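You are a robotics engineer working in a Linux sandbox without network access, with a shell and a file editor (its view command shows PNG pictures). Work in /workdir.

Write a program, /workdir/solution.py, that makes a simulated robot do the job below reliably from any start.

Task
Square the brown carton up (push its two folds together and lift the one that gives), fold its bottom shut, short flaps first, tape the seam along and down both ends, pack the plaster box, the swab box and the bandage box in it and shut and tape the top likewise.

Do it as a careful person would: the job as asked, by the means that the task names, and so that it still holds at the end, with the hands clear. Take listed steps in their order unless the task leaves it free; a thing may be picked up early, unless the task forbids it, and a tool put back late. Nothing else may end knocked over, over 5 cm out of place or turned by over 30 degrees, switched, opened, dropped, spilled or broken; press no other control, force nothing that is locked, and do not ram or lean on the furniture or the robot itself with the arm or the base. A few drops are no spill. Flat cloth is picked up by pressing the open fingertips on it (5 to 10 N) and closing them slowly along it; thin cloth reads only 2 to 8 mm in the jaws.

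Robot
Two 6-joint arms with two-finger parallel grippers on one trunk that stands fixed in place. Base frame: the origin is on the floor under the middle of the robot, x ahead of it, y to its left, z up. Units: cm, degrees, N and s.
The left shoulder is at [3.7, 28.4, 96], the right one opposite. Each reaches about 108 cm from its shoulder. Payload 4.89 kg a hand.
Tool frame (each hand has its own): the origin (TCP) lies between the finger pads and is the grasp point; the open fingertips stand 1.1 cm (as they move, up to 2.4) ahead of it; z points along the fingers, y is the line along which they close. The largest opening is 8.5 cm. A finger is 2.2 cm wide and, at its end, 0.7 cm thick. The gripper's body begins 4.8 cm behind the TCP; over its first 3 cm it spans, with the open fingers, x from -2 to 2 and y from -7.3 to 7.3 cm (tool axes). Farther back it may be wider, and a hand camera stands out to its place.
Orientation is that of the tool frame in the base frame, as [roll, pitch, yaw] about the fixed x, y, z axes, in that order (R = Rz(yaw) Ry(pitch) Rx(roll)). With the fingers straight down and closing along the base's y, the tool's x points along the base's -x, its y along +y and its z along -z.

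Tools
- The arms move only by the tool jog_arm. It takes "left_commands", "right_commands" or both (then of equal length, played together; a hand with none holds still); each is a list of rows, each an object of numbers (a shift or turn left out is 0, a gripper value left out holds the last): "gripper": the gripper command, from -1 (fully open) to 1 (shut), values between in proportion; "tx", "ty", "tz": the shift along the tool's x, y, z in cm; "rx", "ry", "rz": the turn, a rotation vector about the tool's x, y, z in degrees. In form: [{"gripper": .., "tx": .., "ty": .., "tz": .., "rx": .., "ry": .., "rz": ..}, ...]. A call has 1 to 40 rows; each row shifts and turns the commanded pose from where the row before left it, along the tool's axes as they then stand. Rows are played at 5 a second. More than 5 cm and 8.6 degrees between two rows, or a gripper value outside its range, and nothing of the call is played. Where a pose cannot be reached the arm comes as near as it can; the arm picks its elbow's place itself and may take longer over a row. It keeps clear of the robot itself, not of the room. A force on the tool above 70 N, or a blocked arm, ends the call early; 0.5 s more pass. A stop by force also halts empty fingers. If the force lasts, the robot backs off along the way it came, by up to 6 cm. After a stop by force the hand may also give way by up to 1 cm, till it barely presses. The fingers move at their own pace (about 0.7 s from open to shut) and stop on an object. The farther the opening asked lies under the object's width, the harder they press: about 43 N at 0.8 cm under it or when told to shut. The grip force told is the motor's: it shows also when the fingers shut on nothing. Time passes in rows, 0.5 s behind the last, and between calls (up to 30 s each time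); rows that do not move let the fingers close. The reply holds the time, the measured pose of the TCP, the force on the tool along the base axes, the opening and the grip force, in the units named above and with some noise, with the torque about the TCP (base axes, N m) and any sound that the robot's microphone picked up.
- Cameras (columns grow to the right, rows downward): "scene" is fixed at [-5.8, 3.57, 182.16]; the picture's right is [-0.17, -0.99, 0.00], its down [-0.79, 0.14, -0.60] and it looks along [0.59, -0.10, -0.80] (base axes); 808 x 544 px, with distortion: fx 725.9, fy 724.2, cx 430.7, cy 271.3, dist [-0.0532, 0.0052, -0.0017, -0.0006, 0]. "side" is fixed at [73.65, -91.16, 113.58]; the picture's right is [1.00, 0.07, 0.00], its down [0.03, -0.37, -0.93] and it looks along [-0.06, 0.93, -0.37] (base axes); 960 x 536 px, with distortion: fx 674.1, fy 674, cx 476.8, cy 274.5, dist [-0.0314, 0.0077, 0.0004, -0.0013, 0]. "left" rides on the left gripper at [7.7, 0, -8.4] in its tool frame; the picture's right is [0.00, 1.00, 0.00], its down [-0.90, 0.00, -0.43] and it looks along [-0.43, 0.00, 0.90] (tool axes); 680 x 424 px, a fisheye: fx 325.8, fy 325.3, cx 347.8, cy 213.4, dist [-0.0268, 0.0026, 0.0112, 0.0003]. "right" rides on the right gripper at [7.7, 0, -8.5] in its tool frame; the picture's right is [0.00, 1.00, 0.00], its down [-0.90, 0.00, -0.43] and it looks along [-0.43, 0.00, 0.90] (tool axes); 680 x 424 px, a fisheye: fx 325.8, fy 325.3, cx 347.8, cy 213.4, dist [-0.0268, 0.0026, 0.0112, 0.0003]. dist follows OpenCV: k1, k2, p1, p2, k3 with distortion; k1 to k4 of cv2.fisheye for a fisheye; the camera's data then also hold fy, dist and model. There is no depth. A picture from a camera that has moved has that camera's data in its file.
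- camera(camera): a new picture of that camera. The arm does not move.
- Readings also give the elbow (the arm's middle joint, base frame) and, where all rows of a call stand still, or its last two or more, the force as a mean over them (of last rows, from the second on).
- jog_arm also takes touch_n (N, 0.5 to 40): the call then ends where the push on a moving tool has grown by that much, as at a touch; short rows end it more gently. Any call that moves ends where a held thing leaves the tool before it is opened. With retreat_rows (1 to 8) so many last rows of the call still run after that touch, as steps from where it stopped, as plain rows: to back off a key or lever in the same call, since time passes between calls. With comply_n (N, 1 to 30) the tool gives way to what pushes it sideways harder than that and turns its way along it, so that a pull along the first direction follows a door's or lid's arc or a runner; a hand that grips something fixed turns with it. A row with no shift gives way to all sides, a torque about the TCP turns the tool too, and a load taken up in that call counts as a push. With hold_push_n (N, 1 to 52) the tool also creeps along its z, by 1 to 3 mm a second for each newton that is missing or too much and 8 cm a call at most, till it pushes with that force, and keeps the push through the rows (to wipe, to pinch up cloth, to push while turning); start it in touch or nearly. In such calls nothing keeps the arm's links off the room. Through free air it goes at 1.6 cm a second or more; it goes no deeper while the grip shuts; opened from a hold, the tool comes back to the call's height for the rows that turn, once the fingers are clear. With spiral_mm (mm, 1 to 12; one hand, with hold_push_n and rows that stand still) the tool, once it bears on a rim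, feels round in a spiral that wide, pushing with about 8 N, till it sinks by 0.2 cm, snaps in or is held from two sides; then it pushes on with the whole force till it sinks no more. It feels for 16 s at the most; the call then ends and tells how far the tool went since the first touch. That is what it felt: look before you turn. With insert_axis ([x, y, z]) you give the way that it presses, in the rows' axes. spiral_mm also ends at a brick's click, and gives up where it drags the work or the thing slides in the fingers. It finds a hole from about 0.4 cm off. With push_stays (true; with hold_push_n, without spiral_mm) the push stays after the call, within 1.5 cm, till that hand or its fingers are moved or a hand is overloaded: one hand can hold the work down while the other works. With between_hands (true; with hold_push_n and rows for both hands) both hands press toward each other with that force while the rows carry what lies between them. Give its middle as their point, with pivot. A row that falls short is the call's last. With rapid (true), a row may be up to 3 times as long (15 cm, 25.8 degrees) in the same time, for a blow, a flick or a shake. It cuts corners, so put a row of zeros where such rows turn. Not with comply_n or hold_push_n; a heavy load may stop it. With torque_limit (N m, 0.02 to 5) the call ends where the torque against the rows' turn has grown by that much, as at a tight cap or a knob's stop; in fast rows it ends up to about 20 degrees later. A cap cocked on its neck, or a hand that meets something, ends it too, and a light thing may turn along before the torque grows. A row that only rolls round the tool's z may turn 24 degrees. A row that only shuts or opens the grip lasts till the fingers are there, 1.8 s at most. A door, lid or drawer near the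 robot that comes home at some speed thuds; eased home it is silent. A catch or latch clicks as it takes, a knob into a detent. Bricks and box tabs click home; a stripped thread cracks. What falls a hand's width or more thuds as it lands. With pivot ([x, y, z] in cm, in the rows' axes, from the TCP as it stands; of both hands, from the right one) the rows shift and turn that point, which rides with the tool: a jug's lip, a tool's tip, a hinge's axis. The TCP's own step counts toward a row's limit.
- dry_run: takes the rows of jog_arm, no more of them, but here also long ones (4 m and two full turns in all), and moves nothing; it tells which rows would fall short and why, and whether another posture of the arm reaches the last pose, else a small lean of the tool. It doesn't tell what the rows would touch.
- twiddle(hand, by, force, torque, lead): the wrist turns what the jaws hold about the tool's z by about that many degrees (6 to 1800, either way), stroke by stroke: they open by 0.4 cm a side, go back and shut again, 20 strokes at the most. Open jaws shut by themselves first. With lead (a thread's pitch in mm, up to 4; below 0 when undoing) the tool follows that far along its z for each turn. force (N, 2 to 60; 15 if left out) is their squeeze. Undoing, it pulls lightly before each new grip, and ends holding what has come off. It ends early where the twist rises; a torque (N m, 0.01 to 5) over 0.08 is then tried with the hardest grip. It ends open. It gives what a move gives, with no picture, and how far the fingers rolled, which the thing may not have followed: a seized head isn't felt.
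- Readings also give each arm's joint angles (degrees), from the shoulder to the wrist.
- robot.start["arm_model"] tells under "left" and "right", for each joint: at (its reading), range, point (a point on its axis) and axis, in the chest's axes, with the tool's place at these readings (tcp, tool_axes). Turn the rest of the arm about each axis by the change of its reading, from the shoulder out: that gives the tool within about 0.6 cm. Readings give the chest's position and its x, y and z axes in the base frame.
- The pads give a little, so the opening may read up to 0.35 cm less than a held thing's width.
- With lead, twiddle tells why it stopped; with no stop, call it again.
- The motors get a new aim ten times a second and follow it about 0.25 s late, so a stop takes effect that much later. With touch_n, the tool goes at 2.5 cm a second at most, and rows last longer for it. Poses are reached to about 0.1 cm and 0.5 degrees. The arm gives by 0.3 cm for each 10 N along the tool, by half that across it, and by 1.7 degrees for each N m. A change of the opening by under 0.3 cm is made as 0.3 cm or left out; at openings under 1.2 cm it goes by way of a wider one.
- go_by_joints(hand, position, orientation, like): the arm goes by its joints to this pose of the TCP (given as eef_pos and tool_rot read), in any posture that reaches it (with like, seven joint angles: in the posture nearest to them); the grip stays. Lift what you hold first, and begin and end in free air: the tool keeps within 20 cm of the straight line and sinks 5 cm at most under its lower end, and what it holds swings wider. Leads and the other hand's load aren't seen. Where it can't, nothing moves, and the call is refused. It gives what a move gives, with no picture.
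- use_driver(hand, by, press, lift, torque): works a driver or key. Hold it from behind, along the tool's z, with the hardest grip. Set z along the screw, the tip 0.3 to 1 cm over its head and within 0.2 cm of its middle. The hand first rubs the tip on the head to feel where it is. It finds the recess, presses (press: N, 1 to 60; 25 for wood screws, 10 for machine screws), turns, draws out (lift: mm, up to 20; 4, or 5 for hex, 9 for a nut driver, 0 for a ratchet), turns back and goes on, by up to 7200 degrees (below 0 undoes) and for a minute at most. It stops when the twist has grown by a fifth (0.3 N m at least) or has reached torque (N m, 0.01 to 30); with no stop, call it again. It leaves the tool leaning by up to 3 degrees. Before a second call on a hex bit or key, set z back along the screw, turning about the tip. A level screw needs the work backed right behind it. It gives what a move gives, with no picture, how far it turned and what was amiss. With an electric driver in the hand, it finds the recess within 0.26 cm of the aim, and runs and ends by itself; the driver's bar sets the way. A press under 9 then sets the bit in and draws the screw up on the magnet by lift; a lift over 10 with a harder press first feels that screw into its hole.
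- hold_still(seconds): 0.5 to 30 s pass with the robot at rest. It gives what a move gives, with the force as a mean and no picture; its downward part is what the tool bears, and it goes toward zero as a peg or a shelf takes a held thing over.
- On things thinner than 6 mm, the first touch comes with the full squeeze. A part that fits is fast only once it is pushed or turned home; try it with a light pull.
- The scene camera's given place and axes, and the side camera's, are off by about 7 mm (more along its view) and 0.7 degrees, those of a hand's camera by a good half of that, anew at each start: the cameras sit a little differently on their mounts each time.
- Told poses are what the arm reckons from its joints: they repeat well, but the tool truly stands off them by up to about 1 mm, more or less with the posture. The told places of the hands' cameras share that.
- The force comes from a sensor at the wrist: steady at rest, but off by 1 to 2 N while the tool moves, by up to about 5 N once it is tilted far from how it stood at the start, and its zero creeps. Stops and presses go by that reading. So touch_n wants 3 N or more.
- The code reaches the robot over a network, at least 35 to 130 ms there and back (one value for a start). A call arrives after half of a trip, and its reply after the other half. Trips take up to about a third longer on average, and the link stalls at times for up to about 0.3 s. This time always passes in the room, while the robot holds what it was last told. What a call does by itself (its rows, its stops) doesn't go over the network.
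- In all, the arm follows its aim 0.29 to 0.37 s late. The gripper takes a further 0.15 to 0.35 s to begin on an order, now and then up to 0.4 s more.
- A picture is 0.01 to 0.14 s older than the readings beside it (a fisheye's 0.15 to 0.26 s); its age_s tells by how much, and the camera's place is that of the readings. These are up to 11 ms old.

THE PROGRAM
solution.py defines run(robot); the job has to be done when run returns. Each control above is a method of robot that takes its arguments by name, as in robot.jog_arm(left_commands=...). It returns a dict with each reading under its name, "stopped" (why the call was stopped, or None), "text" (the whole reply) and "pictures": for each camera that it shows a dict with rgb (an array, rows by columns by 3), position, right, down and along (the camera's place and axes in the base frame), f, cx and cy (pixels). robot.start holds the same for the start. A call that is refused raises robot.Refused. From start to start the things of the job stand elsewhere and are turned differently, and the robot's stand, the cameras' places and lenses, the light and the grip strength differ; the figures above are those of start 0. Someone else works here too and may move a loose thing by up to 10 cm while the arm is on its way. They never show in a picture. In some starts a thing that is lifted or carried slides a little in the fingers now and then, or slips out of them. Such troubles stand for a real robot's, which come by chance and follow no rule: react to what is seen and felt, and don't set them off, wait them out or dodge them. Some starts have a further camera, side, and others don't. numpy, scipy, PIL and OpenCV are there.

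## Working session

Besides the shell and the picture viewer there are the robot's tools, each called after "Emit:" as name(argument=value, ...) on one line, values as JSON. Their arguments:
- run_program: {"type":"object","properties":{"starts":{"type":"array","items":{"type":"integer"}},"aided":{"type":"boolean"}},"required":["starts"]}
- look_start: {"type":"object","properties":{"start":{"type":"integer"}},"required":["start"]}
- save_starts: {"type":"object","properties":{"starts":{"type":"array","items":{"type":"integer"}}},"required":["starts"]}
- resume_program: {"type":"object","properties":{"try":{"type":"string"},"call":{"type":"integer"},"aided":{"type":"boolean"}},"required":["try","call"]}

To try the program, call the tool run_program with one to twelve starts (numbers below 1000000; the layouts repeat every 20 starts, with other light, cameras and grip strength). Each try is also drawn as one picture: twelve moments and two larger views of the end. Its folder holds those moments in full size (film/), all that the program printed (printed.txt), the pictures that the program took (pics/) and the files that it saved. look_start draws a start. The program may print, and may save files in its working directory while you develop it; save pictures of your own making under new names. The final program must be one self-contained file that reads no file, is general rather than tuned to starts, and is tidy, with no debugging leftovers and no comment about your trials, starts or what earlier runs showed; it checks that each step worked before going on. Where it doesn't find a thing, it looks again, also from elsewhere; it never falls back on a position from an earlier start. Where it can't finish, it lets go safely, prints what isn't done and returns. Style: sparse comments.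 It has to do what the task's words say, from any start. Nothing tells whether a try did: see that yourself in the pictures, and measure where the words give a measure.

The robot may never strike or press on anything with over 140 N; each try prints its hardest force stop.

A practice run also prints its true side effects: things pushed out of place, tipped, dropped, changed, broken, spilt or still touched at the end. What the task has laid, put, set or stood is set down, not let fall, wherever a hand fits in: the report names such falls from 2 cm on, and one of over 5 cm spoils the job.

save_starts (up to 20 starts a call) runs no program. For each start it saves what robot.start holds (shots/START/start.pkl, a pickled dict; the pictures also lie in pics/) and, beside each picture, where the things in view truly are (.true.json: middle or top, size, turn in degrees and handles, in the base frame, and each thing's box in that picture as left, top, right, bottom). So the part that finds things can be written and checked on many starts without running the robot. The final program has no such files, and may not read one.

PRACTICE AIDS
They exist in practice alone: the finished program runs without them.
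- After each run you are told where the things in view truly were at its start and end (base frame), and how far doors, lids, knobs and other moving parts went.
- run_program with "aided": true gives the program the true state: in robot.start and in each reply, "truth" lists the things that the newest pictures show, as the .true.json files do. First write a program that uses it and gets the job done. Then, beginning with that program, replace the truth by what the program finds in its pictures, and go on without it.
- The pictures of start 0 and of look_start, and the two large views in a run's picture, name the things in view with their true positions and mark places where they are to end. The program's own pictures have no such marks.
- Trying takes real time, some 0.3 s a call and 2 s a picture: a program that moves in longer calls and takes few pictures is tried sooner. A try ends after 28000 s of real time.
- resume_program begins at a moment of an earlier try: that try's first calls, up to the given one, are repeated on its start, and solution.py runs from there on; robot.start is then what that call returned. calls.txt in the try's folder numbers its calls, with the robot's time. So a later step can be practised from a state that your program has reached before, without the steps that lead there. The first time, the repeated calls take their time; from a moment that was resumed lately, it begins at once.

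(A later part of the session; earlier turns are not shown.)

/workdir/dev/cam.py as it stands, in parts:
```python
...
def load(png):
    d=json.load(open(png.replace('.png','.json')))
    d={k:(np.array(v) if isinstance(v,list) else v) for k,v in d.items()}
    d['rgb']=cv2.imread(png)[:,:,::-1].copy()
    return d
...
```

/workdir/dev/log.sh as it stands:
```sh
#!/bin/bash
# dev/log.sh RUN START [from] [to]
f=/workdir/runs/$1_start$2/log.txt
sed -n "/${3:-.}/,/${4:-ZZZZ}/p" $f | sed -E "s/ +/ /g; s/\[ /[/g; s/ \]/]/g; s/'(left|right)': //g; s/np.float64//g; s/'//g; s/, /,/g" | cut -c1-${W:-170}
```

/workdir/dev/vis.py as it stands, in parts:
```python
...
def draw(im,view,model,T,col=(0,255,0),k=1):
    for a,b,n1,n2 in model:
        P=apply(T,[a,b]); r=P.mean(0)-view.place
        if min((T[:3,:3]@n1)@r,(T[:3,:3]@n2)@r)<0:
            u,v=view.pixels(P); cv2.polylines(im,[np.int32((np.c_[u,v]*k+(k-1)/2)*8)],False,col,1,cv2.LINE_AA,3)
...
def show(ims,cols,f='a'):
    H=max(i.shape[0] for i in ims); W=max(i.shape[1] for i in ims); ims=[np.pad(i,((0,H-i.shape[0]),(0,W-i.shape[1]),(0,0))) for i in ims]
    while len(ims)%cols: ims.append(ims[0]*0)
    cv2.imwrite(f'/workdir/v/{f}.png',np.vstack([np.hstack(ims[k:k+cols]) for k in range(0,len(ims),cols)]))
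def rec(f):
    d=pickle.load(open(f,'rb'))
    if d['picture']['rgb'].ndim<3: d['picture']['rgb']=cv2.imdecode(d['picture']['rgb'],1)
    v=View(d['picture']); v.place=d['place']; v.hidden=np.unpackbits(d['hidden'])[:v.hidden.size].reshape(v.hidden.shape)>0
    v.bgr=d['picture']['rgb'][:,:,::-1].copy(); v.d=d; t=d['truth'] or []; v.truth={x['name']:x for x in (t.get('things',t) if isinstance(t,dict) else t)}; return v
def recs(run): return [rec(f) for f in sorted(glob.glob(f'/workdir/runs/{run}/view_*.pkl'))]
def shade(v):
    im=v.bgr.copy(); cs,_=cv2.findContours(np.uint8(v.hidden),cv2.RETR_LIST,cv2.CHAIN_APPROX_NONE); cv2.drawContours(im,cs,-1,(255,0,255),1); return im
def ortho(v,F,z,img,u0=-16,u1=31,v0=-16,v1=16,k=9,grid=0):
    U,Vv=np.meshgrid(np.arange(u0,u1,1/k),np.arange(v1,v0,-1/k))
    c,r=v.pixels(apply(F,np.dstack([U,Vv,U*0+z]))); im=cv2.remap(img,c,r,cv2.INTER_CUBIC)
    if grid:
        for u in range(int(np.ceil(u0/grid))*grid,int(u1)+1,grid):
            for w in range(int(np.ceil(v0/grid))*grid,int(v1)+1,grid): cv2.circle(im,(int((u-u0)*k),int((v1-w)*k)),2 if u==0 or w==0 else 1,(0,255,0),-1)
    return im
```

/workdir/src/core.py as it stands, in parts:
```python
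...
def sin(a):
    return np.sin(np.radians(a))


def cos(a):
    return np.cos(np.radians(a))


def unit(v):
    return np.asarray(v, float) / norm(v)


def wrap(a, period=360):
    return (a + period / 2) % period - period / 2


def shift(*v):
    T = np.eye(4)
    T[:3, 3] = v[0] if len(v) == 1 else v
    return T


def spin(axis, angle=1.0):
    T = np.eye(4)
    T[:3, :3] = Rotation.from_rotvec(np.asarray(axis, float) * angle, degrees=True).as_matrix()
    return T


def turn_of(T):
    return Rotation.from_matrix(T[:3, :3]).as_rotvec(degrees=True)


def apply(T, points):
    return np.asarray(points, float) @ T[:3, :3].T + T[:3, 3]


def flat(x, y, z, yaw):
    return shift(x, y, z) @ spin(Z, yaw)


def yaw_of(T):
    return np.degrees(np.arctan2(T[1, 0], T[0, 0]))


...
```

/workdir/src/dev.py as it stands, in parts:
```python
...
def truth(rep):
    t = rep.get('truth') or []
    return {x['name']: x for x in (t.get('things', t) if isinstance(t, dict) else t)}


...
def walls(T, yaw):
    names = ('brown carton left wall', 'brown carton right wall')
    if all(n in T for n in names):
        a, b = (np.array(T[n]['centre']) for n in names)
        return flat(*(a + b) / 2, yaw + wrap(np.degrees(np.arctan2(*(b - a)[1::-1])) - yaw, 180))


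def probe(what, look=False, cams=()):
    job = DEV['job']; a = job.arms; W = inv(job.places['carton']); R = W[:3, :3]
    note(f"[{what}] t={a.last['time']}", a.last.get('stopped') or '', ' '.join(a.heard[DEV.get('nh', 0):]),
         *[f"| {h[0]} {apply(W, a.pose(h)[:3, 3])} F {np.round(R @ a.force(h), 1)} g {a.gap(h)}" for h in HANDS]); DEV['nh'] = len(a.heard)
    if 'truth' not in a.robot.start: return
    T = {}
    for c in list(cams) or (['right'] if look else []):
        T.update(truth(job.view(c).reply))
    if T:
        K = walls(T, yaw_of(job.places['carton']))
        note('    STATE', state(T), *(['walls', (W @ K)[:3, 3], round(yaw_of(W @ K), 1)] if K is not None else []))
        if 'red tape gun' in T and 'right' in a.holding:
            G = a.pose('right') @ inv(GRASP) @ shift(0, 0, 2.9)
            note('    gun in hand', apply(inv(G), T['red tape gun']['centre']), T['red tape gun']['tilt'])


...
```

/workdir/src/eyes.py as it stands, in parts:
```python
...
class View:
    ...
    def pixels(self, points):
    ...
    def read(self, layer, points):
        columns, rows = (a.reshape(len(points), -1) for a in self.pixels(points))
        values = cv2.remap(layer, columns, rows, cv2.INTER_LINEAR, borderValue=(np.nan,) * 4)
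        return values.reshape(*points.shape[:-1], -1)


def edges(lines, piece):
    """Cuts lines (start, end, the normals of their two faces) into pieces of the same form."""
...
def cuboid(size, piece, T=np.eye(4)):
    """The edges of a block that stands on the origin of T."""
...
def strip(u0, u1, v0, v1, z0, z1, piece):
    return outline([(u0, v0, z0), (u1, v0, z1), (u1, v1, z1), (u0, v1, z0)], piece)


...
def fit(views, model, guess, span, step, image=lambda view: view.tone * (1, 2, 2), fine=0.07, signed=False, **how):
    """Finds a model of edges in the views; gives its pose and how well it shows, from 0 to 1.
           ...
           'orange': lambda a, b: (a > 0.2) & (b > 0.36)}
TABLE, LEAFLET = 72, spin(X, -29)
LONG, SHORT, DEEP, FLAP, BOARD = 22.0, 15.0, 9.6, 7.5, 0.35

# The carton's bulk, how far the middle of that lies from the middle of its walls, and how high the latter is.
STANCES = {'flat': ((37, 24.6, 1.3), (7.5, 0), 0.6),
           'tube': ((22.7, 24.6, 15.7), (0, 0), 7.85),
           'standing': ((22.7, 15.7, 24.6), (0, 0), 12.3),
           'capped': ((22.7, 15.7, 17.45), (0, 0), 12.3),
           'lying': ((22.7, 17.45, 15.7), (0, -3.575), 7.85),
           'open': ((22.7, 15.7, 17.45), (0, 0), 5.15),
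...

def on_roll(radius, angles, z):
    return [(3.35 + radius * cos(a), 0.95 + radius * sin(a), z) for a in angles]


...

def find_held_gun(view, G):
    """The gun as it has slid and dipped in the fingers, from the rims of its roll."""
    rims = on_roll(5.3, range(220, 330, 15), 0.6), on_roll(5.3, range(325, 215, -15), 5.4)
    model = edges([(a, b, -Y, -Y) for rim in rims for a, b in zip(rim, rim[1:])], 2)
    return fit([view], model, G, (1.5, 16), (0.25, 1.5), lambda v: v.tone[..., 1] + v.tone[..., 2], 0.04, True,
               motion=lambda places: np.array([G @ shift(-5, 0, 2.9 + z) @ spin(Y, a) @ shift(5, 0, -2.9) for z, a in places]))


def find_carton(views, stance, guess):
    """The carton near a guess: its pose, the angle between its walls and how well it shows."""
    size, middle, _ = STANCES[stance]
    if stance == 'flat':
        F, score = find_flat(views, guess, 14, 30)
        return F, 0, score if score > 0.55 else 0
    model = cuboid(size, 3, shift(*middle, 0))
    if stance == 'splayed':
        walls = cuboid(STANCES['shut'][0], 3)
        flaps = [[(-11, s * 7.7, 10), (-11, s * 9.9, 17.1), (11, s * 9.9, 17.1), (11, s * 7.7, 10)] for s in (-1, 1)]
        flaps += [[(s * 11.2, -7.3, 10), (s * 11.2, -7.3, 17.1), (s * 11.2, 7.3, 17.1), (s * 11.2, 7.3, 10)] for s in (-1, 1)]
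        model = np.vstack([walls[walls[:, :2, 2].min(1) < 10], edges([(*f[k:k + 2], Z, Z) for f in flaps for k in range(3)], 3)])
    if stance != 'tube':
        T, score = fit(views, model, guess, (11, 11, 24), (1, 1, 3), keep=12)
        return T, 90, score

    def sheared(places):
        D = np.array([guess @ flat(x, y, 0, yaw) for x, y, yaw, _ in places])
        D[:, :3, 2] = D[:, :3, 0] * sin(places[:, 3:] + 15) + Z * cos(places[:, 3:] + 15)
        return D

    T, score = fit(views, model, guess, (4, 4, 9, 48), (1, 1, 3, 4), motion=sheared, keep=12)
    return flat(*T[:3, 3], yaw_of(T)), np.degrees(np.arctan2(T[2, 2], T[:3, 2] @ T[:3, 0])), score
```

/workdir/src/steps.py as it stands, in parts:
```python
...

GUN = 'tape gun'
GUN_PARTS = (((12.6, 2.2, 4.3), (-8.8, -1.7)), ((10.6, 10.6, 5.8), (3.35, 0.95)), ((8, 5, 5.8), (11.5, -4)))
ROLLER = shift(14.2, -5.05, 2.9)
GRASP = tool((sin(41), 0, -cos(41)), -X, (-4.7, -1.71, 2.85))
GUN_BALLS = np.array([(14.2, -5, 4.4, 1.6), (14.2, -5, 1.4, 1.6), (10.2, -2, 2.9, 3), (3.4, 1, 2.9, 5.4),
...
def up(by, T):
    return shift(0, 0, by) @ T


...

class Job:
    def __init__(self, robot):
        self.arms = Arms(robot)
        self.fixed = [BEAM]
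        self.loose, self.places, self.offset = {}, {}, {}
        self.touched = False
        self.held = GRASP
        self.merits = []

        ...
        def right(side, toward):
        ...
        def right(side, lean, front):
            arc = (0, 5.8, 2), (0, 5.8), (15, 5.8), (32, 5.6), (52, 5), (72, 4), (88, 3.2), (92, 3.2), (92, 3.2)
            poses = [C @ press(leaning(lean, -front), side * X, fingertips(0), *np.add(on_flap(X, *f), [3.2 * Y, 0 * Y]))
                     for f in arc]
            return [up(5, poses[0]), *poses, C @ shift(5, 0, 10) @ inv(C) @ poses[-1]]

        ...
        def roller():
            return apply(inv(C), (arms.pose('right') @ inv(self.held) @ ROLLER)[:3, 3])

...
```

View /workdir/runs/041_start10/film.png

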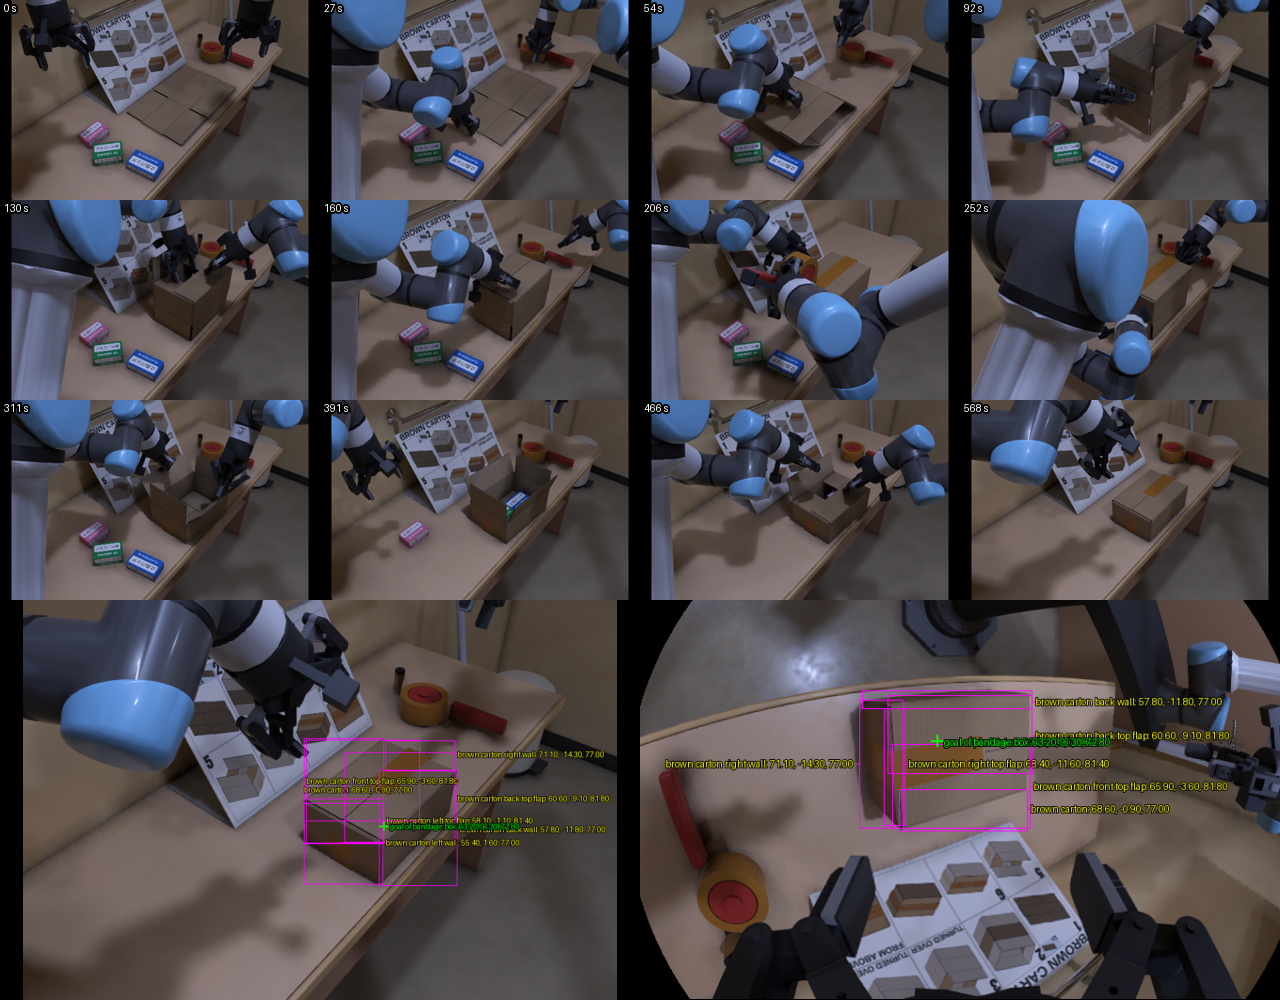

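```bash
cd /workdir && for s in 6 16 2; do echo == $s; dev/log.sh 041 $s | grep -E "HELD|gun in|wall |rolled|far|down|away|TAPE|braced|TROUB|DROP|moved.*box|route|plan" | sed -E 's/stopped in row ([0-9]+).*/stop\1/' ; done
```

```text
== 6
HELD [-0.09 0. -1.04] [-0. 5.44 -0.] 0.79
 gun in hand [-0.19 -0.04 -0.19] 92
[wall 12.44 [12.14 -0.02 -4.46]] t=187.6 rip | l [-5.51 0.02 18.84] F [3.6 -3.2 20.2] g 8.68 | r [11.4 0.79 31.75] F [7.8 -0.6 -5.5] g 2.24
[rolled [10.15 0.14 1.39]] t=193.4 rip rip | l [-5.49 0.06 18.82] F [4.3 -2.5 19.5] g 8.68 | r [10.15 0.85 37.61] F [0.5 -0.4 7.2] g 2.2
[rolled [7.27 -0.09 1.41]] t=195.1 rip | l [-5.49 0.06 18.82] F [4.3 -2.7 19.5] g 8.68 | r [7.05 0.75 37.63] F [2.4 -0.7 7.2] g 2.2
[braced] t=202.6 rip | l [-4.03 7.71 18.93] F [-4.8 -2.3 20.8] g 8.64 | r [6.97 0.76 37.61] F [1.2 0.9 6.5] g 2.2
[rolled [-10.22 -0.13 1.28]] t=210.4 rip rip rip rip rip | l [-4.03 7.74 18.93] F [-4. -1.7 18.8] g 8.64 | r [-18.84 0.79 35.44] F [1.7 -0.9 6.1] g 2.2
[far -12.20 [-11.67 0.04 -0.54]] t=218.4 rip | l [-3.86 7.73 18.76] F [1.2 -2.4 19.5] g 8.56 | r [-23.86 0.82 31.29] F [-4.9 -0.8 -6.4] g 2.2
[down [-11.55 -0.08 -5.96]] t=221.0 rip | l [-3.84 7.75 18.71] F [0.6 -1.6 19.6] g 8.52 | r [-23.82 0.78 25.8] F [-5.1 -1.4 -5.7] g 2.2
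[away] t=224.1 snap | l [-3.9 7.8 18.68] F [-0.5 -1.3 20.2] g 8.52 | r [-26.86 0.76 38.64] F [-0. -0.7 -6.2] g 2.2
[gun down] t=235.8 stop4
TAPE [1. 1. 1. 1. 1. 0. 0.]
[set 0.03] t=351.8 stop8
 moved plaster box [27.7 -23.3 0.7] tilt 0 t None
[set 0.15] t=386.7 stop7
 moved swab box [12.5 -24.5 0.7] tilt 0 t None
[set 0.07] t=421.6 stop8
 moved bandage box [4.8 -33.4 3.9] tilt 0 t None
HELD [-0. 0. -0.44] [-0. 1.13 -0.] 0.77
 gun in hand [-0.29 0.06 -0.13] 92
[wall 12.30 [12.06 0.04 -4.47]] t=518.6 rip | l [-4.69 0.68 11.47] F [4. -2.8 19.8] g 8.68 | r [11.4 -0. 24.67] F [7.7 -0.7 -6.3] g 2.24
[rolled [9.93 0.15 0.97]] t=524.4 rip rip | l [-4.69 0.66 11.42] F [4.4 -2.1 20.4] g 8.68 | r [10.14 0.07 30.12] F [-0.2 -0.3 6.9] g 2.2
[rolled [7.14 -0.02 0.99]] t=526.2 rip | l [-4.69 0.64 11.42] F [4.3 -2.3 20.3] g 8.68 | r [6.94 -0.04 30.14] F [1.5 -0.9 6.4] g 2.2
[braced] t=533.7 | l [-3.9 7.78 11.67] F [0.2 -4.4 20.1] g 8.56 | r [6.91 -0.03 30.13] F [1.5 -0.4 6.] g 2.2
[rolled [-10.64 -0.07 0.87]] t=541.7 rip rip rip rip rip | l [-3.9 7.78 11.66] F [0.3 -4.5 19.9] g 8.56 | r [-19.08 -0.12 28.06] F [0. -0.8 6.3] g 2.24
[far -12.45 [-11.74 0.01 -0.84]] t=549.5 rip | l [-3.83 7.76 11.51] F [2.7 -5.1 19.5] g 8.64 | r [-24.11 -0.1 23.79] F [-4.7 -1.3 -6.6] g 2.2
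[down [-11.72 0.05 -6.24]] t=552.2 rip snap rip | l [-3.84 7.76 11.5] F [2.2 -4.9 19.6] g 8.64 | r [-24.07 -0.08 18.4] F [-5. -1.4 -5.5] g 2.2
[away] t=555.2 snap | l [-3.84 7.76 11.5] F [1.9 -5. 19.4] g 8.64 | r [-27.1 -0.06 31.12] F [-1. -0.9 -6.3] g 2.2
[gun down] t=567.1 stop8
 moved plaster box [1.3 0.4 0.] tilt 0 t None
 moved bandage box [1.3 0.4 0.] tilt 0 t None
TAPE [1. 1. 1. 1. 1. 0.04 0.2]
== 16
plan square the carton 0.5 {(),(-1,0)}
HELD [-0. 0. -0.56] [0. -0.75 -0.] 0.68
 gun in hand [-0.21 0.06 -0.26] 93
[wall 12.37 [12.08 0.11 -4.54]] t=174.3 rip | l [-5.59 -0.05 18.79] F [0.7 -1.8 20.1] g 8.67 | r [11.43 -0.79 31.72] F [7.9 -0.2 -5.4] g 2.24
[rolled [9.97 0.03 1.36]] t=179.9 rip rip | l [-5.58 -0.04 18.79] F [1.9 -1.5 19.1] g 8.67 | r [10.22 -0.84 37.63] F [-0.3 -1.1 6.6] g 2.19
[rolled [7.02 0.03 1.34]] t=181.6 rip | l [-5.59 -0.05 18.79] F [2.5 -1.3 18.7] g 8.67 | r [6.84 -0.73 37.62] F [0.6 -1.3 4.8] g 2.19
[braced] t=189.4 rip | l [-4.62 6.35 18.88] F [-4.4 -1.7 19.8] g 8.61 | r [6.86 -0.69 37.62] F [-0.1 -0.4 6.5] g 2.19
[rolled [-10.36 -0.07 1.24]] t=197.1 rip rip rip rip rip | l [-4.69 6.41 18.85] F [-5.5 -0.7 18.6] g 8.61 | r [-18.93 -0.8 35.5] F [1. -2. 6.1] g 2.19
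[far -12.19 [-11.65 0.02 -0.48]] t=204.7 rip | l [-4.45 6.42 18.75] F [-0.3 -1.1 18.4] g 8.61 | r [-23.91 -0.74 31.37] F [-6.7 -2.8 -5.6] g 2.19
[down [-11.67 0.02 -5.93]] t=207.2 rip | l [-4.49 6.4 18.74] F [0.1 -0.4 20.5] g 8.61 | r [-23.94 -0.81 25.91] F [-6.8 -2.7 -4.2] g 2.24
[away] t=210.1 snap | l [-4.5 6.41 18.73] F [-0.6 -0.2 20.5] g 8.61 | r [-26.87 -0.74 38.72] F [-0. -2.5 -5.8] g 2.19
[gun down] t=222.4 | l [-4.49 6.46 18.73] F [-2.2 -0.3 19.] g 8.61 | r [38. 6.13 3.07] F [-0.6 -1.4 -2.1] g 2.19
TAPE [1. 1. 1. 1. 1. 0. 0.]
[set 0.18] t=333.4 stop6
 moved plaster box [25.8 -20.4 0.7] tilt 0 t None
[set 0.00] t=366.7 stop7
 moved swab box [13.1 -24.3 0.7] tilt 0 t None
[set 0.04] t=402.3 stop7
 moved bandage box [12.4 -40.9 3.9] tilt 0 t None
HELD [-0. 0. -0.25] [-0. -0.75 0.] 0.57
 gun in hand [-0.09 0.03 -0.18] 92
plan hold the carton from behind -0.03 {((-30,30),-5,15),()}
[wall 12.12 [11.77 0.16 -4.48]] t=491.8 rip | l [-5.07 0.33 11.44] F [0.9 -2.5 19.5] g 8.67 | r [11.14 -0.42 24.64] F [7.3 -1.5 -6.1] g 2.24
[rolled [9.77 0.12 1.18]] t=497.4 rip rip | l [-5.09 0.3 11.37] F [3.1 -2.2 18.7] g 8.67 | r [9.9 -0.53 30.31] F [-0.4 -1.4 8.4] g 2.19
[rolled [6.81 -0.11 1.17]] t=499.1 rip | l [-5.09 0.3 11.37] F [2.7 -2.6 18.8] g 8.67 | r [6.68 -0.47 30.31] F [1.6 -1.2 5.3] g 2.19
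[braced] t=507.0 rip | l [-1.48 6.43 12.33] F [-7. -5.1 16.5] g 8.56 | r [6.64 -0.46 30.3] F [1.1 -0.9 7.7] g 2.19
[rolled [-10.57 -0.06 1.04]] t=514.8 rip rip rip rip rip | l [-1.45 6.44 12.08] F [-8.8 -4.1 18.6] g 8.48 | r [-19.19 -0.5 28.13] F [1. -3. 6.7] g 2.19
[far -12.45 [-11.96 -0.09 -0.76]] t=522.2 rip | l [-1.24 6.51 11.65] F [-1. -2.7 19.5] g 8.29 | r [-24.18 -0.5 23.98] F [-5.7 -2.7 -6.5] g 2.19
[down [-11.86 -0.11 -6.16]] t=524.7 rip snap rip | l [-1.21 6.52 11.61] F [-0.3 -2.6 19.] g 8.29 | r [-24.11 -0.5 18.56] F [-6.2 -3.1 -4.3] g 2.19
[away] t=527.6 snap | l [-1.22 6.52 11.6] F [-1.8 -2.8 19.2] g 8.29 | r [-27.12 -0.47 31.33] F [0.3 -1.7 -5.6] g 2.19
[gun down] t=539.6 stop8
TAPE [1. 1. 1. 1. 1. 0.1 0.23]
== 2
plan square the carton 0.43 {(),(-1,0)}
HELD [-0.01 0. -0.47] [0. 2.06 -0.] 0.77
 gun in hand [-0.06 0.06 -0.13] 91
[wall 12.77 [12.5 0.1 -4.55]] t=181.4 rip | l [-5.04 0.19 18.86] F [-2.7 -1. 19.4] g 8.68 | r [11.9 0.27 31.72] F [9.3 0.8 -8.4] g 2.2
[rolled [10.5 0.23 1.35]] t=187.1 rip rip | l [-5.05 0.2 18.82] F [-0.9 -1.6 19.2] g 8.68 | r [10.64 0.24 37.63] F [1.8 0.7 5.8] g 2.2
[rolled [7.57 0.01 1.38]] t=188.8 rip | l [-5.06 0.21 18.82] F [-1. -1.9 19.1] g 8.68 | r [7.31 0.29 37.66] F [4. 0.5 7.5] g 2.2
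[braced] t=196.8 | l [-3.86 7.68 19.04] F [-3.2 -1.9 19.] g 8.6 | r [7.3 0.36 37.66] F [3.4 1. 6.8] g 2.2
[rolled [-9.94 -0.2 1.19]] t=204.7 rip rip rip rip rip | l [-3.96 7.71 18.94] F [-6. -1. 19.1] g 8.64 | r [-18.57 0.19 35.42] F [4.2 1.5 6.8] g 2.24
[far -12.08 [-11.31 0.07 -0.58]] t=212.1 rip | l [-3.74 7.75 18.77] F [-0.3 -1.8 19.5] g 8.56 | r [-23.72 0.22 31.14] F [-1.1 1.1 -9.1] g 2.2
[down [-11.28 0.05 -5.99]] t=214.7 rip | l [-3.74 7.75 18.76] F [-0.3 -1.8 19.2] g 8.56 | r [-23.69 0.18 25.73] F [-1.6 1.4 -7.5] g 2.2
[away] t=217.6 snap | l [-3.76 7.76 18.75] F [-1. -1.9 19.9] g 8.52 | r [-26.76 0.18 38.53] F [3.4 1.5 -8.7] g 2.2
[gun down] t=229.5 stop7
TAPE [1. 1. 1. 1. 1. 0. 0.]
plan turn the carton over 0.4 {(35,55,0),(38,20,25)}
[set -0.06] t=336.8 stop8
 moved plaster box [21.1 -17.8 0.7] tilt 0 t None
[set 1.93] t=369.1 stop3
 moved plaster box [-10.5 6.3 -0.3] tilt 0 t None
 moved swab box [7.5 -18.5 3.2] tilt 53 t None
 moved plaster box [3.4 -1.3 0.] tilt 0 t None
 moved swab box [3.3 -1.7 0.] tilt 53 t None
 moved plaster box [1.6 -1.1 0.] tilt 0 t None
 moved swab box [1.6 -1. 0.] tilt 53 t None
 moved plaster box [1. -0.2 -0.7] tilt 0 t None
```

```bash
cd /workdir && dev/log.sh 041 2 "splayed" | sed -E 's/stopped in row ([0-9]+).*/stop\1/' | head -30; python3 - <<'E'
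exec(open('dev/vis.py').read())
ims=[]
for run,ks in (('041_start10',(20,21,50,51)),('041_start6',(20,21,48,49))):
    for k in ks:
        v=rec(f'runs/{run}/view_{k:03d}.pkl'); im=v.bgr; 
        C=v.d['job']['mouth']; u,w=v.pixels(apply(C,[(0,0,-3)])); u,w=int(u[0]),int(w[0])
        im=np.pad(im,((200,200),(200,200),(0,0)))[w+200-80:w+200+80,u+200-80:u+200+80]
        ims.append(cv2.convertScaleAbs(cv2.resize(im,None,fx=2,fy=2,interpolation=cv2.INTER_CUBIC),alpha=1.6))
show(ims,4)
E
```

```text
SEE #27 carton at [-7.9 -19.2] -5 err [0.06 -0.03] 0.5 [(splayed,0.58)] splayed 90 backB=90 backT=-19 frontB=90 frontT=-15 leftB=90 rightB=90 rightW=88
SEE #28 plaster box at [-30.2 -21.9] -0 err [0.2 -0.12] -1.0 0.79 
SEE #29 plaster box at [-30.4 -21.9] -0 err [-0.03 -0.11] -1.0 0.86 
[gripped] t=326.3 | l [-23.23 -4.71 3.2] F [-0.3 -0.3 0.3] g 5.4 | r [18.74 -0.59 34.67] F [-2.1 -0. 0.2] g 8.52
[set -0.06] t=336.8 stop8
 moved plaster box [21.1 -17.8 0.7] tilt 0 t None
SEE #31 carton at [-8.2 -19.5] -6 err [-0.25 -0.28] -0.6 [(splayed,0.62)] splayed 90 backB=90 backT=-19 frontB=90 frontT=-15 leftB=90 rightB=90 rightW=88
PACKED [(50.2345606142062,array([5. ,0.41,-5.]))]
SEE #32 swab box at [-27.7 -11.8] -29 err [-0.15 -0.03] 0.0 0.8 
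SEE #33 swab box at [-27.7 -11.7] -29 err [-0.06 -0.14] 0.0 0.85 
[gripped] t=359.6 | l [-19.15 5.1 3.24] F [-0.1 -0.1 0.4] g 5.52 | r [19.06 0.04 34.67] F [-2.1 -0.4 0.] g 8.52
[set 1.93] t=369.1 stop3
 moved brown carton [-2.6 -3.7 0.] tilt 90 t None
 moved plaster box [-10.5 6.3 -0.3] tilt 0 t None
 moved swab box [7.5 -18.5 3.2] tilt 53 t None
SEE #35 carton at [-0.3 -32.4] -22 err [16.93 3.96] 34.6 [(splayed,0.45)] splayed 90 backB=90 backT=-18 frontB=90 frontT=-15 leftB=90 leftT=84 rightB=90 rightW=88
PACKED [(52.94278516144368,array([-13.88,8.19,-5.]))]
SEE #36 swab box at [-6.7 -21.6] 125 err [-1.47 3.14] -83.0 0.64 
 moved brown carton [3.3 -2. 0.] tilt 90 t None
 moved plaster box [3.4 -1.3 0.] tilt 0 t None
 moved swab box [3.3 -1.7 0.] tilt 53 t None
SEE #37 swab box at [-14.3 -7.9] 100 err [3.34 -13.07] 76.0 0.56 
SEE #38 swab box at [-4.9 -20.9] 121 err [0.03 2.68] -83.0 0.69 
 moved brown carton [1.6 -0.9 0.] tilt 90 t None
 moved plaster box [1.6 -1.1 0.] tilt 0 t None
 moved swab box [1.6 -1. 0.] tilt 53 t None
SEE swab box none
SEE #40 swab box at [-5.3 -17.9] 139 err [1.01 -0.57] -66.0 0.57 
SEE #41 swab box at [-10.5 -14.8] 68 err [5.03 -5.43] 44.0 0.55 
 moved plaster box [1. -0.2 -0.7] tilt 0 t None
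```

View /workdir/v/a.png

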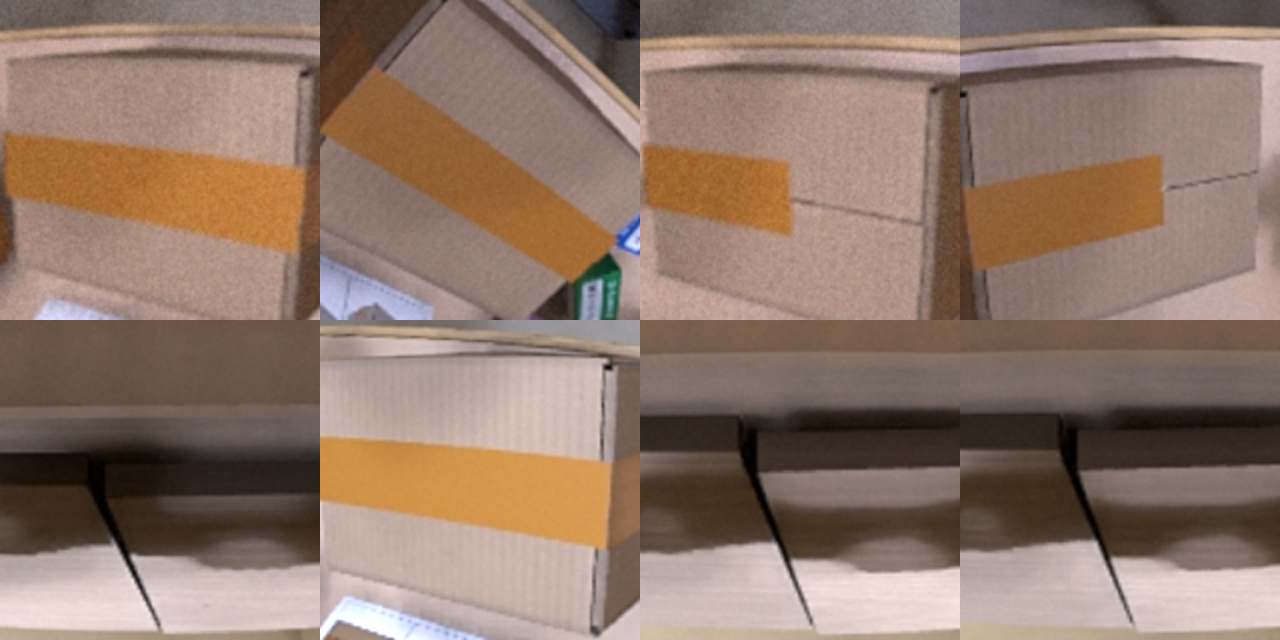

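```bash
cd /workdir && python3 - <<'E'
exec(open('dev/vis.py').read())
ims=[]
for run,ks in (('041_start10',(44,45,18)),('041_start2',(33,34,35))):
    for k in ks:
        v=rec(f'runs/{run}/view_{k:03d}.pkl'); im=cv2.convertScaleAbs(shade(v),alpha=1.4)
        if k in(44,45): draw(im,v,cuboid(STANCES['shut'][0],3),rec(f'runs/{run}/view_046.pkl').d['job']['places']['carton'])
        ims.append(cv2.resize(im[:,60:620],None,fx=.85,fy=.85,interpolation=cv2.INTER_AREA))
show(ims,3)
E
```

```text
(no output)
```

View /workdir/v/a.png

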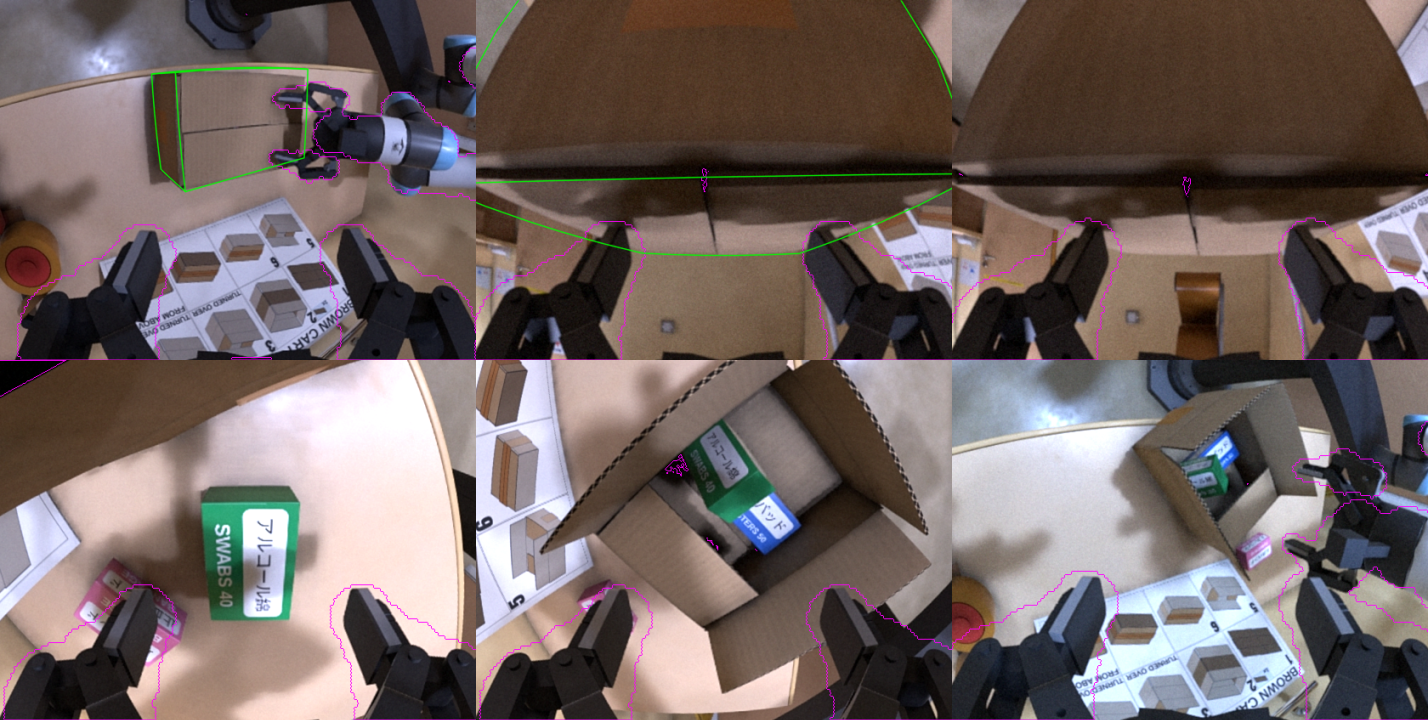

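```bash
cd /workdir && cat > /tmp/t.py <<'E'
exec(open('dev/vis.py').read())
exec(open('src/steps.py').read().split('class Job')[0])
def walls(T, yaw):
    names = ('brown carton left wall', 'brown carton right wall')
    if all(n in T for n in names):
        a, b = (np.array(T[n]['centre']) for n in names)
        return flat(*(a + b) / 2, yaw + wrap(np.degrees(np.arctan2(*(b - a)[1::-1])) - yaw, 180))
def find_seam(views, C):
    model = np.vstack([strip(-10.5, 10.5, -w, w, BOARD, BOARD, 2) for w in (0.15, 2.4)])
    return fit(views, model, C, (0, 2, 7), (0.2, 0.2, 1), lambda v: v.tone @ np.float32([-2, 1, 1]), 0.05, True)
def held(view,G):
    def arc(c,r,z,a0,a1,d): return [(c[0]+r*cos(a),c[1]+r*sin(a),z) for a in range(a0,a1,d)]
    near=arc((3.35,.95),5.3,.6,220,330,15)+arc((14.2,-5.05),1.25,.6,225,330,30)
    rims=[arc((3.35,.95),5.3,.6,220,330,15),arc((3.35,.95),5.3,5.4,325,215,-15),arc((14.2,-5.05),1.25,.6,210,340,20),arc((14.2,-5.05),1.25,5.4,330,200,-20)]
    model = edges([(a, b, -Y, -Y) for rim in rims for a, b in zip(rim, rim[1:])], 2)
    return model,*fit([view], model, G, (1.5, 16), (0.25, 1.5), lambda v: v.tone[..., 1] + v.tone[..., 2], 0.04, True,
               motion=lambda places: np.array([G @ shift(-5, 0, 2.9 + z) @ spin(Y, a) @ shift(5, 0, -2.9) for z, a in places]))
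import re
ims=[]
for run in ('041_start10','041_start6','041_start16','041_start2'):
    L=open(f'runs/{run}/log.txt').read().split('\n')
    for i,l in enumerate(L):
        m=re.match(r'SEE #(\d+) carton.*\[\(.(capped|shut).,[^)]*\)\] ',l)
        if m:
            k=int(m[1]); vs=[rec(f'runs/{run}/view_{j:03d}.pkl') for j in (k-1,k)]; job=vs[0].d['job']
            T,_,sc=find_carton(vs,m[2],up(job['table'][2,3]-job['middle'][2,3],job['middle']))
            C=up(STANCES[m[2]][2]+4.8,T); K=walls({**vs[0].truth,**vs[1].truth},yaw_of(T))
            C2,s2=find_seam(vs,C)
            print(run,k,*[f'{(inv(K)@A)[:2,3]} {yaw_of(inv(K)@A):.1f}' for A in (C,C2)],round(sc,2),round(s2,2))
    for f in sorted(glob.glob(f'runs/{run}/view_*.pkl')):
        d=pickle.load(open(f,'rb'))
        if d['camera']=='left' and 'tape gun' not in d['job']['loose'] and 'rest' in d['job']['places'] and np.allclose(d['job']['held'],GRASP):
            v=rec(f); G=d['poses']['right']@inv(GRASP); t=v.truth['red tape gun']; model,G2,s=held(v,G)
            print('   held',f[-7:],apply(inv(G)@G2,[ROLLER[:3,3],(0,0,2.9)])[:,2]-2.9,turn_of(inv(G)@G2)[1].round(1),round(s,2),'true',apply(inv(G),t['centre'])-(0,0,2.9),t['tilt'])
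            im=cv2.convertScaleAbs(cv2.resize(v.bgr,None,fx=3,fy=3,interpolation=cv2.INTER_CUBIC),alpha=2); draw(im,v,model,G2,k=3); ims.append(im[870:,840:1200])
show(ims,4)
E
python3 /tmp/t.py
```

```text
041_start10 15 [ 0.22 -0.32] 1.2 [ 0.06 -0.08] 0.4 0.59 0.39
041_start10 21 [ 0.01 -0.13] 0.6 [0.31 0.02] -0.1 0.6 0.4
041_start10 45 [-0.1  -0.71] 4.2 [-0.25 -0.07] 0.2 0.55 0.37
041_start10 51 [-0.1  -0.11] 0.4 [ 0.2  -0.01] -0.1 0.55 0.35
   held 018.pkl [-0.03 -0.17] -0.6 0.66 true [-0.08  0.01 -0.03] 90
   held 048.pkl [-0.09 -0.  ] 0.4 0.69 true [0.03 0.05 0.02] 91
041_start6 15 [-0.02  0.29] -0.8 [-0.22  0.29] -0.3 0.58 0.24
041_start6 22 [0.03 0.03] 0.0 [-0.27  0.03] -0.2 0.52 0.37
041_start6 44 [ 0.16 -0.07] 2.3 [0.25 0.19] 0.3 0.48 0.3
041_start6 51 [ 0.2  -0.12] 0.0 [ 0.5  -0.02] 0.5 0.54 0.4
   held 019.pkl [-0.47 -0.19] 1.1 0.69 true [-0.19 -0.04 -0.19] 92
   held 048.pkl [-0.41 -0.18] 0.9 0.69 true [-0.29  0.06 -0.13] 92
041_start16 15 [0.16 0.29] -1.5 [0.   0.04] -0.8 0.57 0.35
041_start16 21 [0.17 0.12] -1.3 [ 0.47 -0.09] -0.1 0.55 0.39
041_start16 43 [0.35 0.07] -1.3 [0.56 0.21] -1.1 0.46 0.29
041_start16 49 [ 0.46 -0.08] 0.3 [0.66 0.03] 0.5 0.53 0.39
   held 018.pkl [-0.78 -0.5 ] 1.1 0.7 true [-0.11  0.05 -0.26] 93
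   held 046.pkl [-0.44 -0.21] 0.9 0.65 true [-0.07  0.1  -0.26] 92
041_start2 15 [-0.3  -0.11] -0.0 [-0.4  -0.11] -0.0 0.52 0.41
041_start2 21 [-0.09 -0.13] -0.5 [ 0.21 -0.04] -0.0 0.55 0.42
   held 018.pkl [-0.19 -0.23] -0.2 0.66 true [-0.06  0.06 -0.13] 91
```

View /workdir/v/a.png

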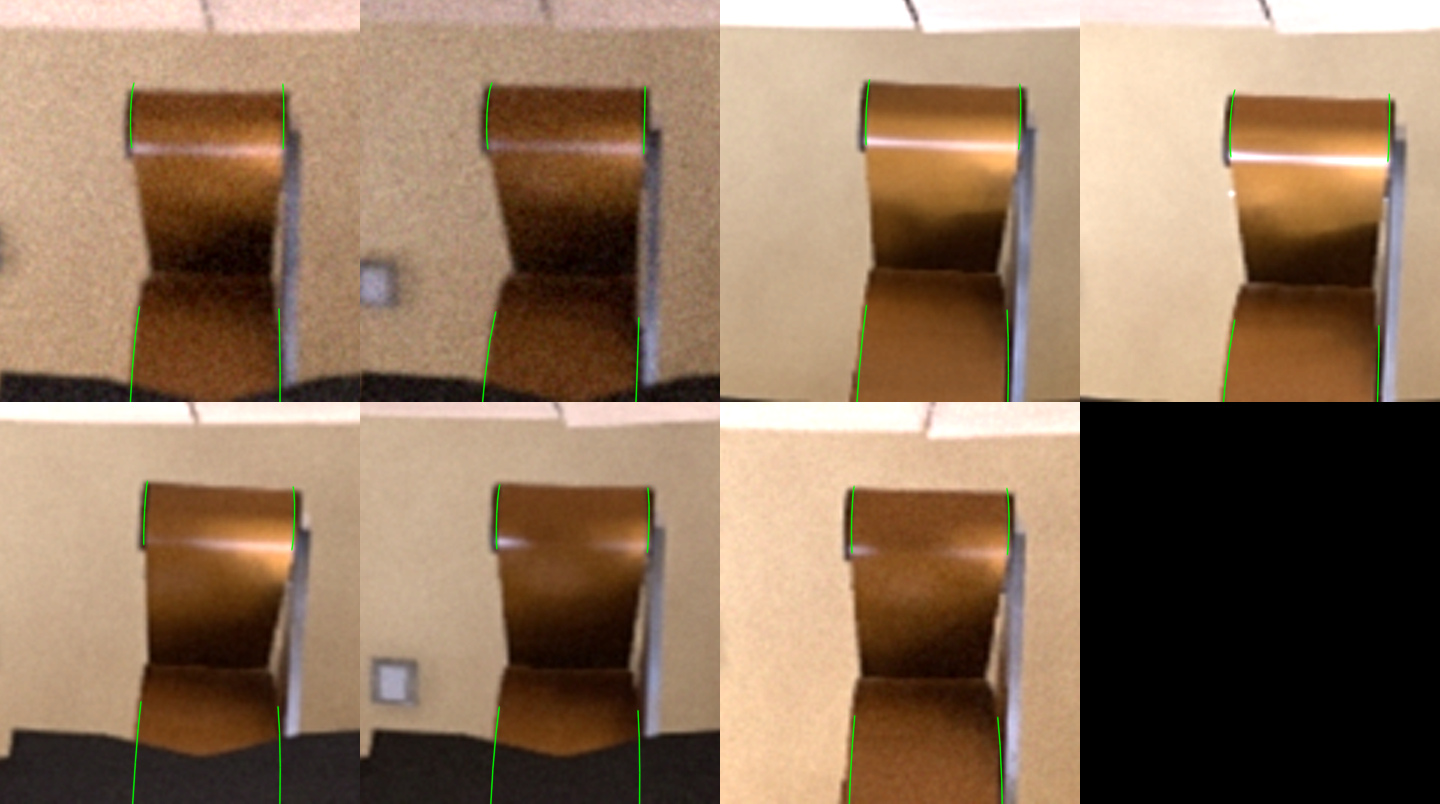

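```bash
cd /workdir && python3 - <<'E'
p='src/eyes.py'; s=open(p).read()
a=s.index('def find_held_gun'); b=s.index('def find_carton')
s=s[:a]+'''def find_held_gun(view, G):
    """The gun as it has slid and dipped in the fingers, from the tape's edges on its roll and on its roller."""
    rims = [on_roll(5.3, range(220, 330, 15), 0.6), on_roll(5.3, range(325, 215, -15), 5.4),
            on_roll(1.25, range(210, 340, 20), 0.6, ROLLER[:2, 3]), on_roll(1.25, range(330, 200, -20), 5.4, ROLLER[:2, 3])]
    model = edges([(a, b, -Y, -Y) for rim in rims for a, b in zip(rim, rim[1:])], 2)
    return fit([view], model, G, (1.5, 16), (0.25, 1.5), lambda v: v.tone[..., 1] + v.tone[..., 2], 0.04, True,
               motion=lambda places: np.array([G @ shift(-5, 0, 2.9 + z) @ spin(Y, a) @ shift(5, 0, -2.9) for z, a in places]))


def find_seam(views, C):
    """The pose C of the shut carton's mouth, lined up with the seam or with the tape on it."""
    model = np.vstack([strip(-10.5, 10.5, -w, w, BOARD, BOARD, 2) for w in (0.15, 2.4)])
    return fit(views, model, C, (2, 7), (0.2, 1), lambda v: v.tone @ np.float32([-2, 1, 1]), 0.05, True,
               motion=lambda places: np.array([C @ flat(0, v, 0, yaw) for v, yaw in places]))[0]


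def tape_shows(views, C):
    """How much browner than the card beside it the tape is, piece by piece from the left end to the right."""
    pieces = [(-11.35, z, -X) for z in (-4, -2.8, -1.6)] + [(u, BOARD, Z) for u in np.linspace(-9.5, 9.5, 8)]
    pieces += [(11.35, z, X) for z in (-1.6, -2.8, -4)]
    shows = np.full(len(pieces), np.nan)
    for view in views:
        layer = view.layer(view.tone[..., 1] + view.tone[..., 2], 1)
        for k, (u, z, normal) in enumerate(pieces):
            points = apply(C, [[(u, v, z) for v in side] for side in ((-1.2, -0.4, 0.4, 1.2), (-4.8, -3.8, 3.8, 4.8))])
            if unit(view.place - points[0, 0]) @ C[:3, :3] @ normal > 0.25:
                shows[k] = np.fmax(shows[k], np.subtract(*view.read(layer, points).mean((1, 2))))
    return shows


'''+s[b:]
s=s.replace('''def on_roll(radius, angles, z):
    return [(3.35 + radius * cos(a), 0.95 + radius * sin(a), z) for a in angles]''','''def on_roll(radius, angles, z, axis=(3.35, 0.95)):
    return [(axis[0] + radius * cos(a), axis[1] + radius * sin(a), z) for a in angles]''')
s=s.replace("TABLE, LEAFLET = 72, spin(X, -29)\n","TABLE, LEAFLET = 72, spin(X, -29)\nROLLER = shift(14.2, -5.05, 2.9)\n")
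open(p,'w').write(s)
p='src/steps.py'; s=open(p).read()
s=s.replace("ROLLER = shift(14.2, -5.05, 2.9)\n","")
open(p,'w').write(s)
E
cat > /tmp/t.py <<'E'
exec(open('dev/vis.py').read())
exec(open('src/steps.py').read().split('class Job')[0])
import re
for run in ('041_start10','041_start6','041_start16','041_start2'):
    L=open(f'runs/{run}/log.txt').read().split('\n')
    for i,l in enumerate(L):
        m=re.match(r'SEE #(\d+) carton.*\[\(.(capped|shut).,[^)]*\)\] ',l)
        if m and L[i+1].startswith('TAPE'):
            k=int(m[1]); vs=[rec(f'runs/{run}/view_{j:03d}.pkl') for j in (k-1,k)]; job=vs[0].d['job']
            T,_,sc=find_carton(vs,m[2],up(job['table'][2,3]-job['middle'][2,3],job['middle']))
            C=find_seam(vs,up(STANCES[m[2]][2]+4.8,T))
            print(run,k,tape_shows(vs,C))
E
python3 /tmp/t.py
```

```text
041_start10 21 [0.15 0.16 0.22 0.85 0.83 0.79 0.83 0.82 0.84 0.86 0.87 0.18 0.16 0.13]
041_start10 51 [ 0.15  0.02  0.   -0.   -0.   -0.01  0.8   0.83  0.87  0.86  0.85  0.16  0.12  0.13]
041_start6 22 [0.22 0.22 0.24 0.81 0.8  0.8  0.81 0.83 0.83 0.84 0.85 0.05 0.03 0.01]
041_start6 51 [0.19 0.22 0.26 0.79 0.79 0.79 0.81 0.83 0.83 0.84 0.85 0.08 0.11 0.25]
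041_start16 21 [ 0.13  0.13  0.18  0.82  0.8   0.8   0.82  0.83  0.83  0.84  0.86  0.03 -0.01   nan]
041_start16 49 [0.12 0.15 0.24 0.8  0.78 0.78 0.81 0.82 0.84 0.85 0.87 0.01 0.03 0.17]
041_start2 21 [0.11 0.12 0.15 0.79 0.77 0.77 0.79 0.81 0.81 0.83 0.83 0.19 0.17 0.14]
```

```bash
cd /workdir && cat > /tmp/t.py <<'E'
exec(open('dev/vis.py').read())
exec(open('src/steps.py').read().split('class Job')[0])
import re
ims=[]
for run in ('041_start10','041_start6','041_start16','041_start2'):
    L=open(f'runs/{run}/log.txt').read().split('\n')
    for i,l in enumerate(L):
        m=re.match(r'SEE #(\d+) carton.*\[\(.(capped|shut).,[^)]*\)\] ',l)
        if m and L[i+1].startswith('TAPE'):
            k=int(m[1]); vs=[rec(f'runs/{run}/view_{j:03d}.pkl') for j in (k-1,k)]; job=vs[0].d['job']
            T,_,sc=find_carton(vs,m[2],up(job['table'][2,3]-job['middle'][2,3],job['middle']))
            C=find_seam(vs,up(STANCES[m[2]][2]+4.8,T))
            for s,v in zip((-1,1),vs):
                F=C@shift(s*11.35,0,0)@spin(Z,90*s)@spin(X,90)
                im=cv2.convertScaleAbs(ortho(v,F,0,v.bgr,-9,9,-11,3,k=10),alpha=2); cv2.putText(im,f'{run[9:]} {m[2]} {"LR"[s>0]}',(2,12),0,.45,(0,255,255),1); ims.append(im)
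show(ims,8)
E
python3 /tmp/t.py
```

```text
(no output)
```

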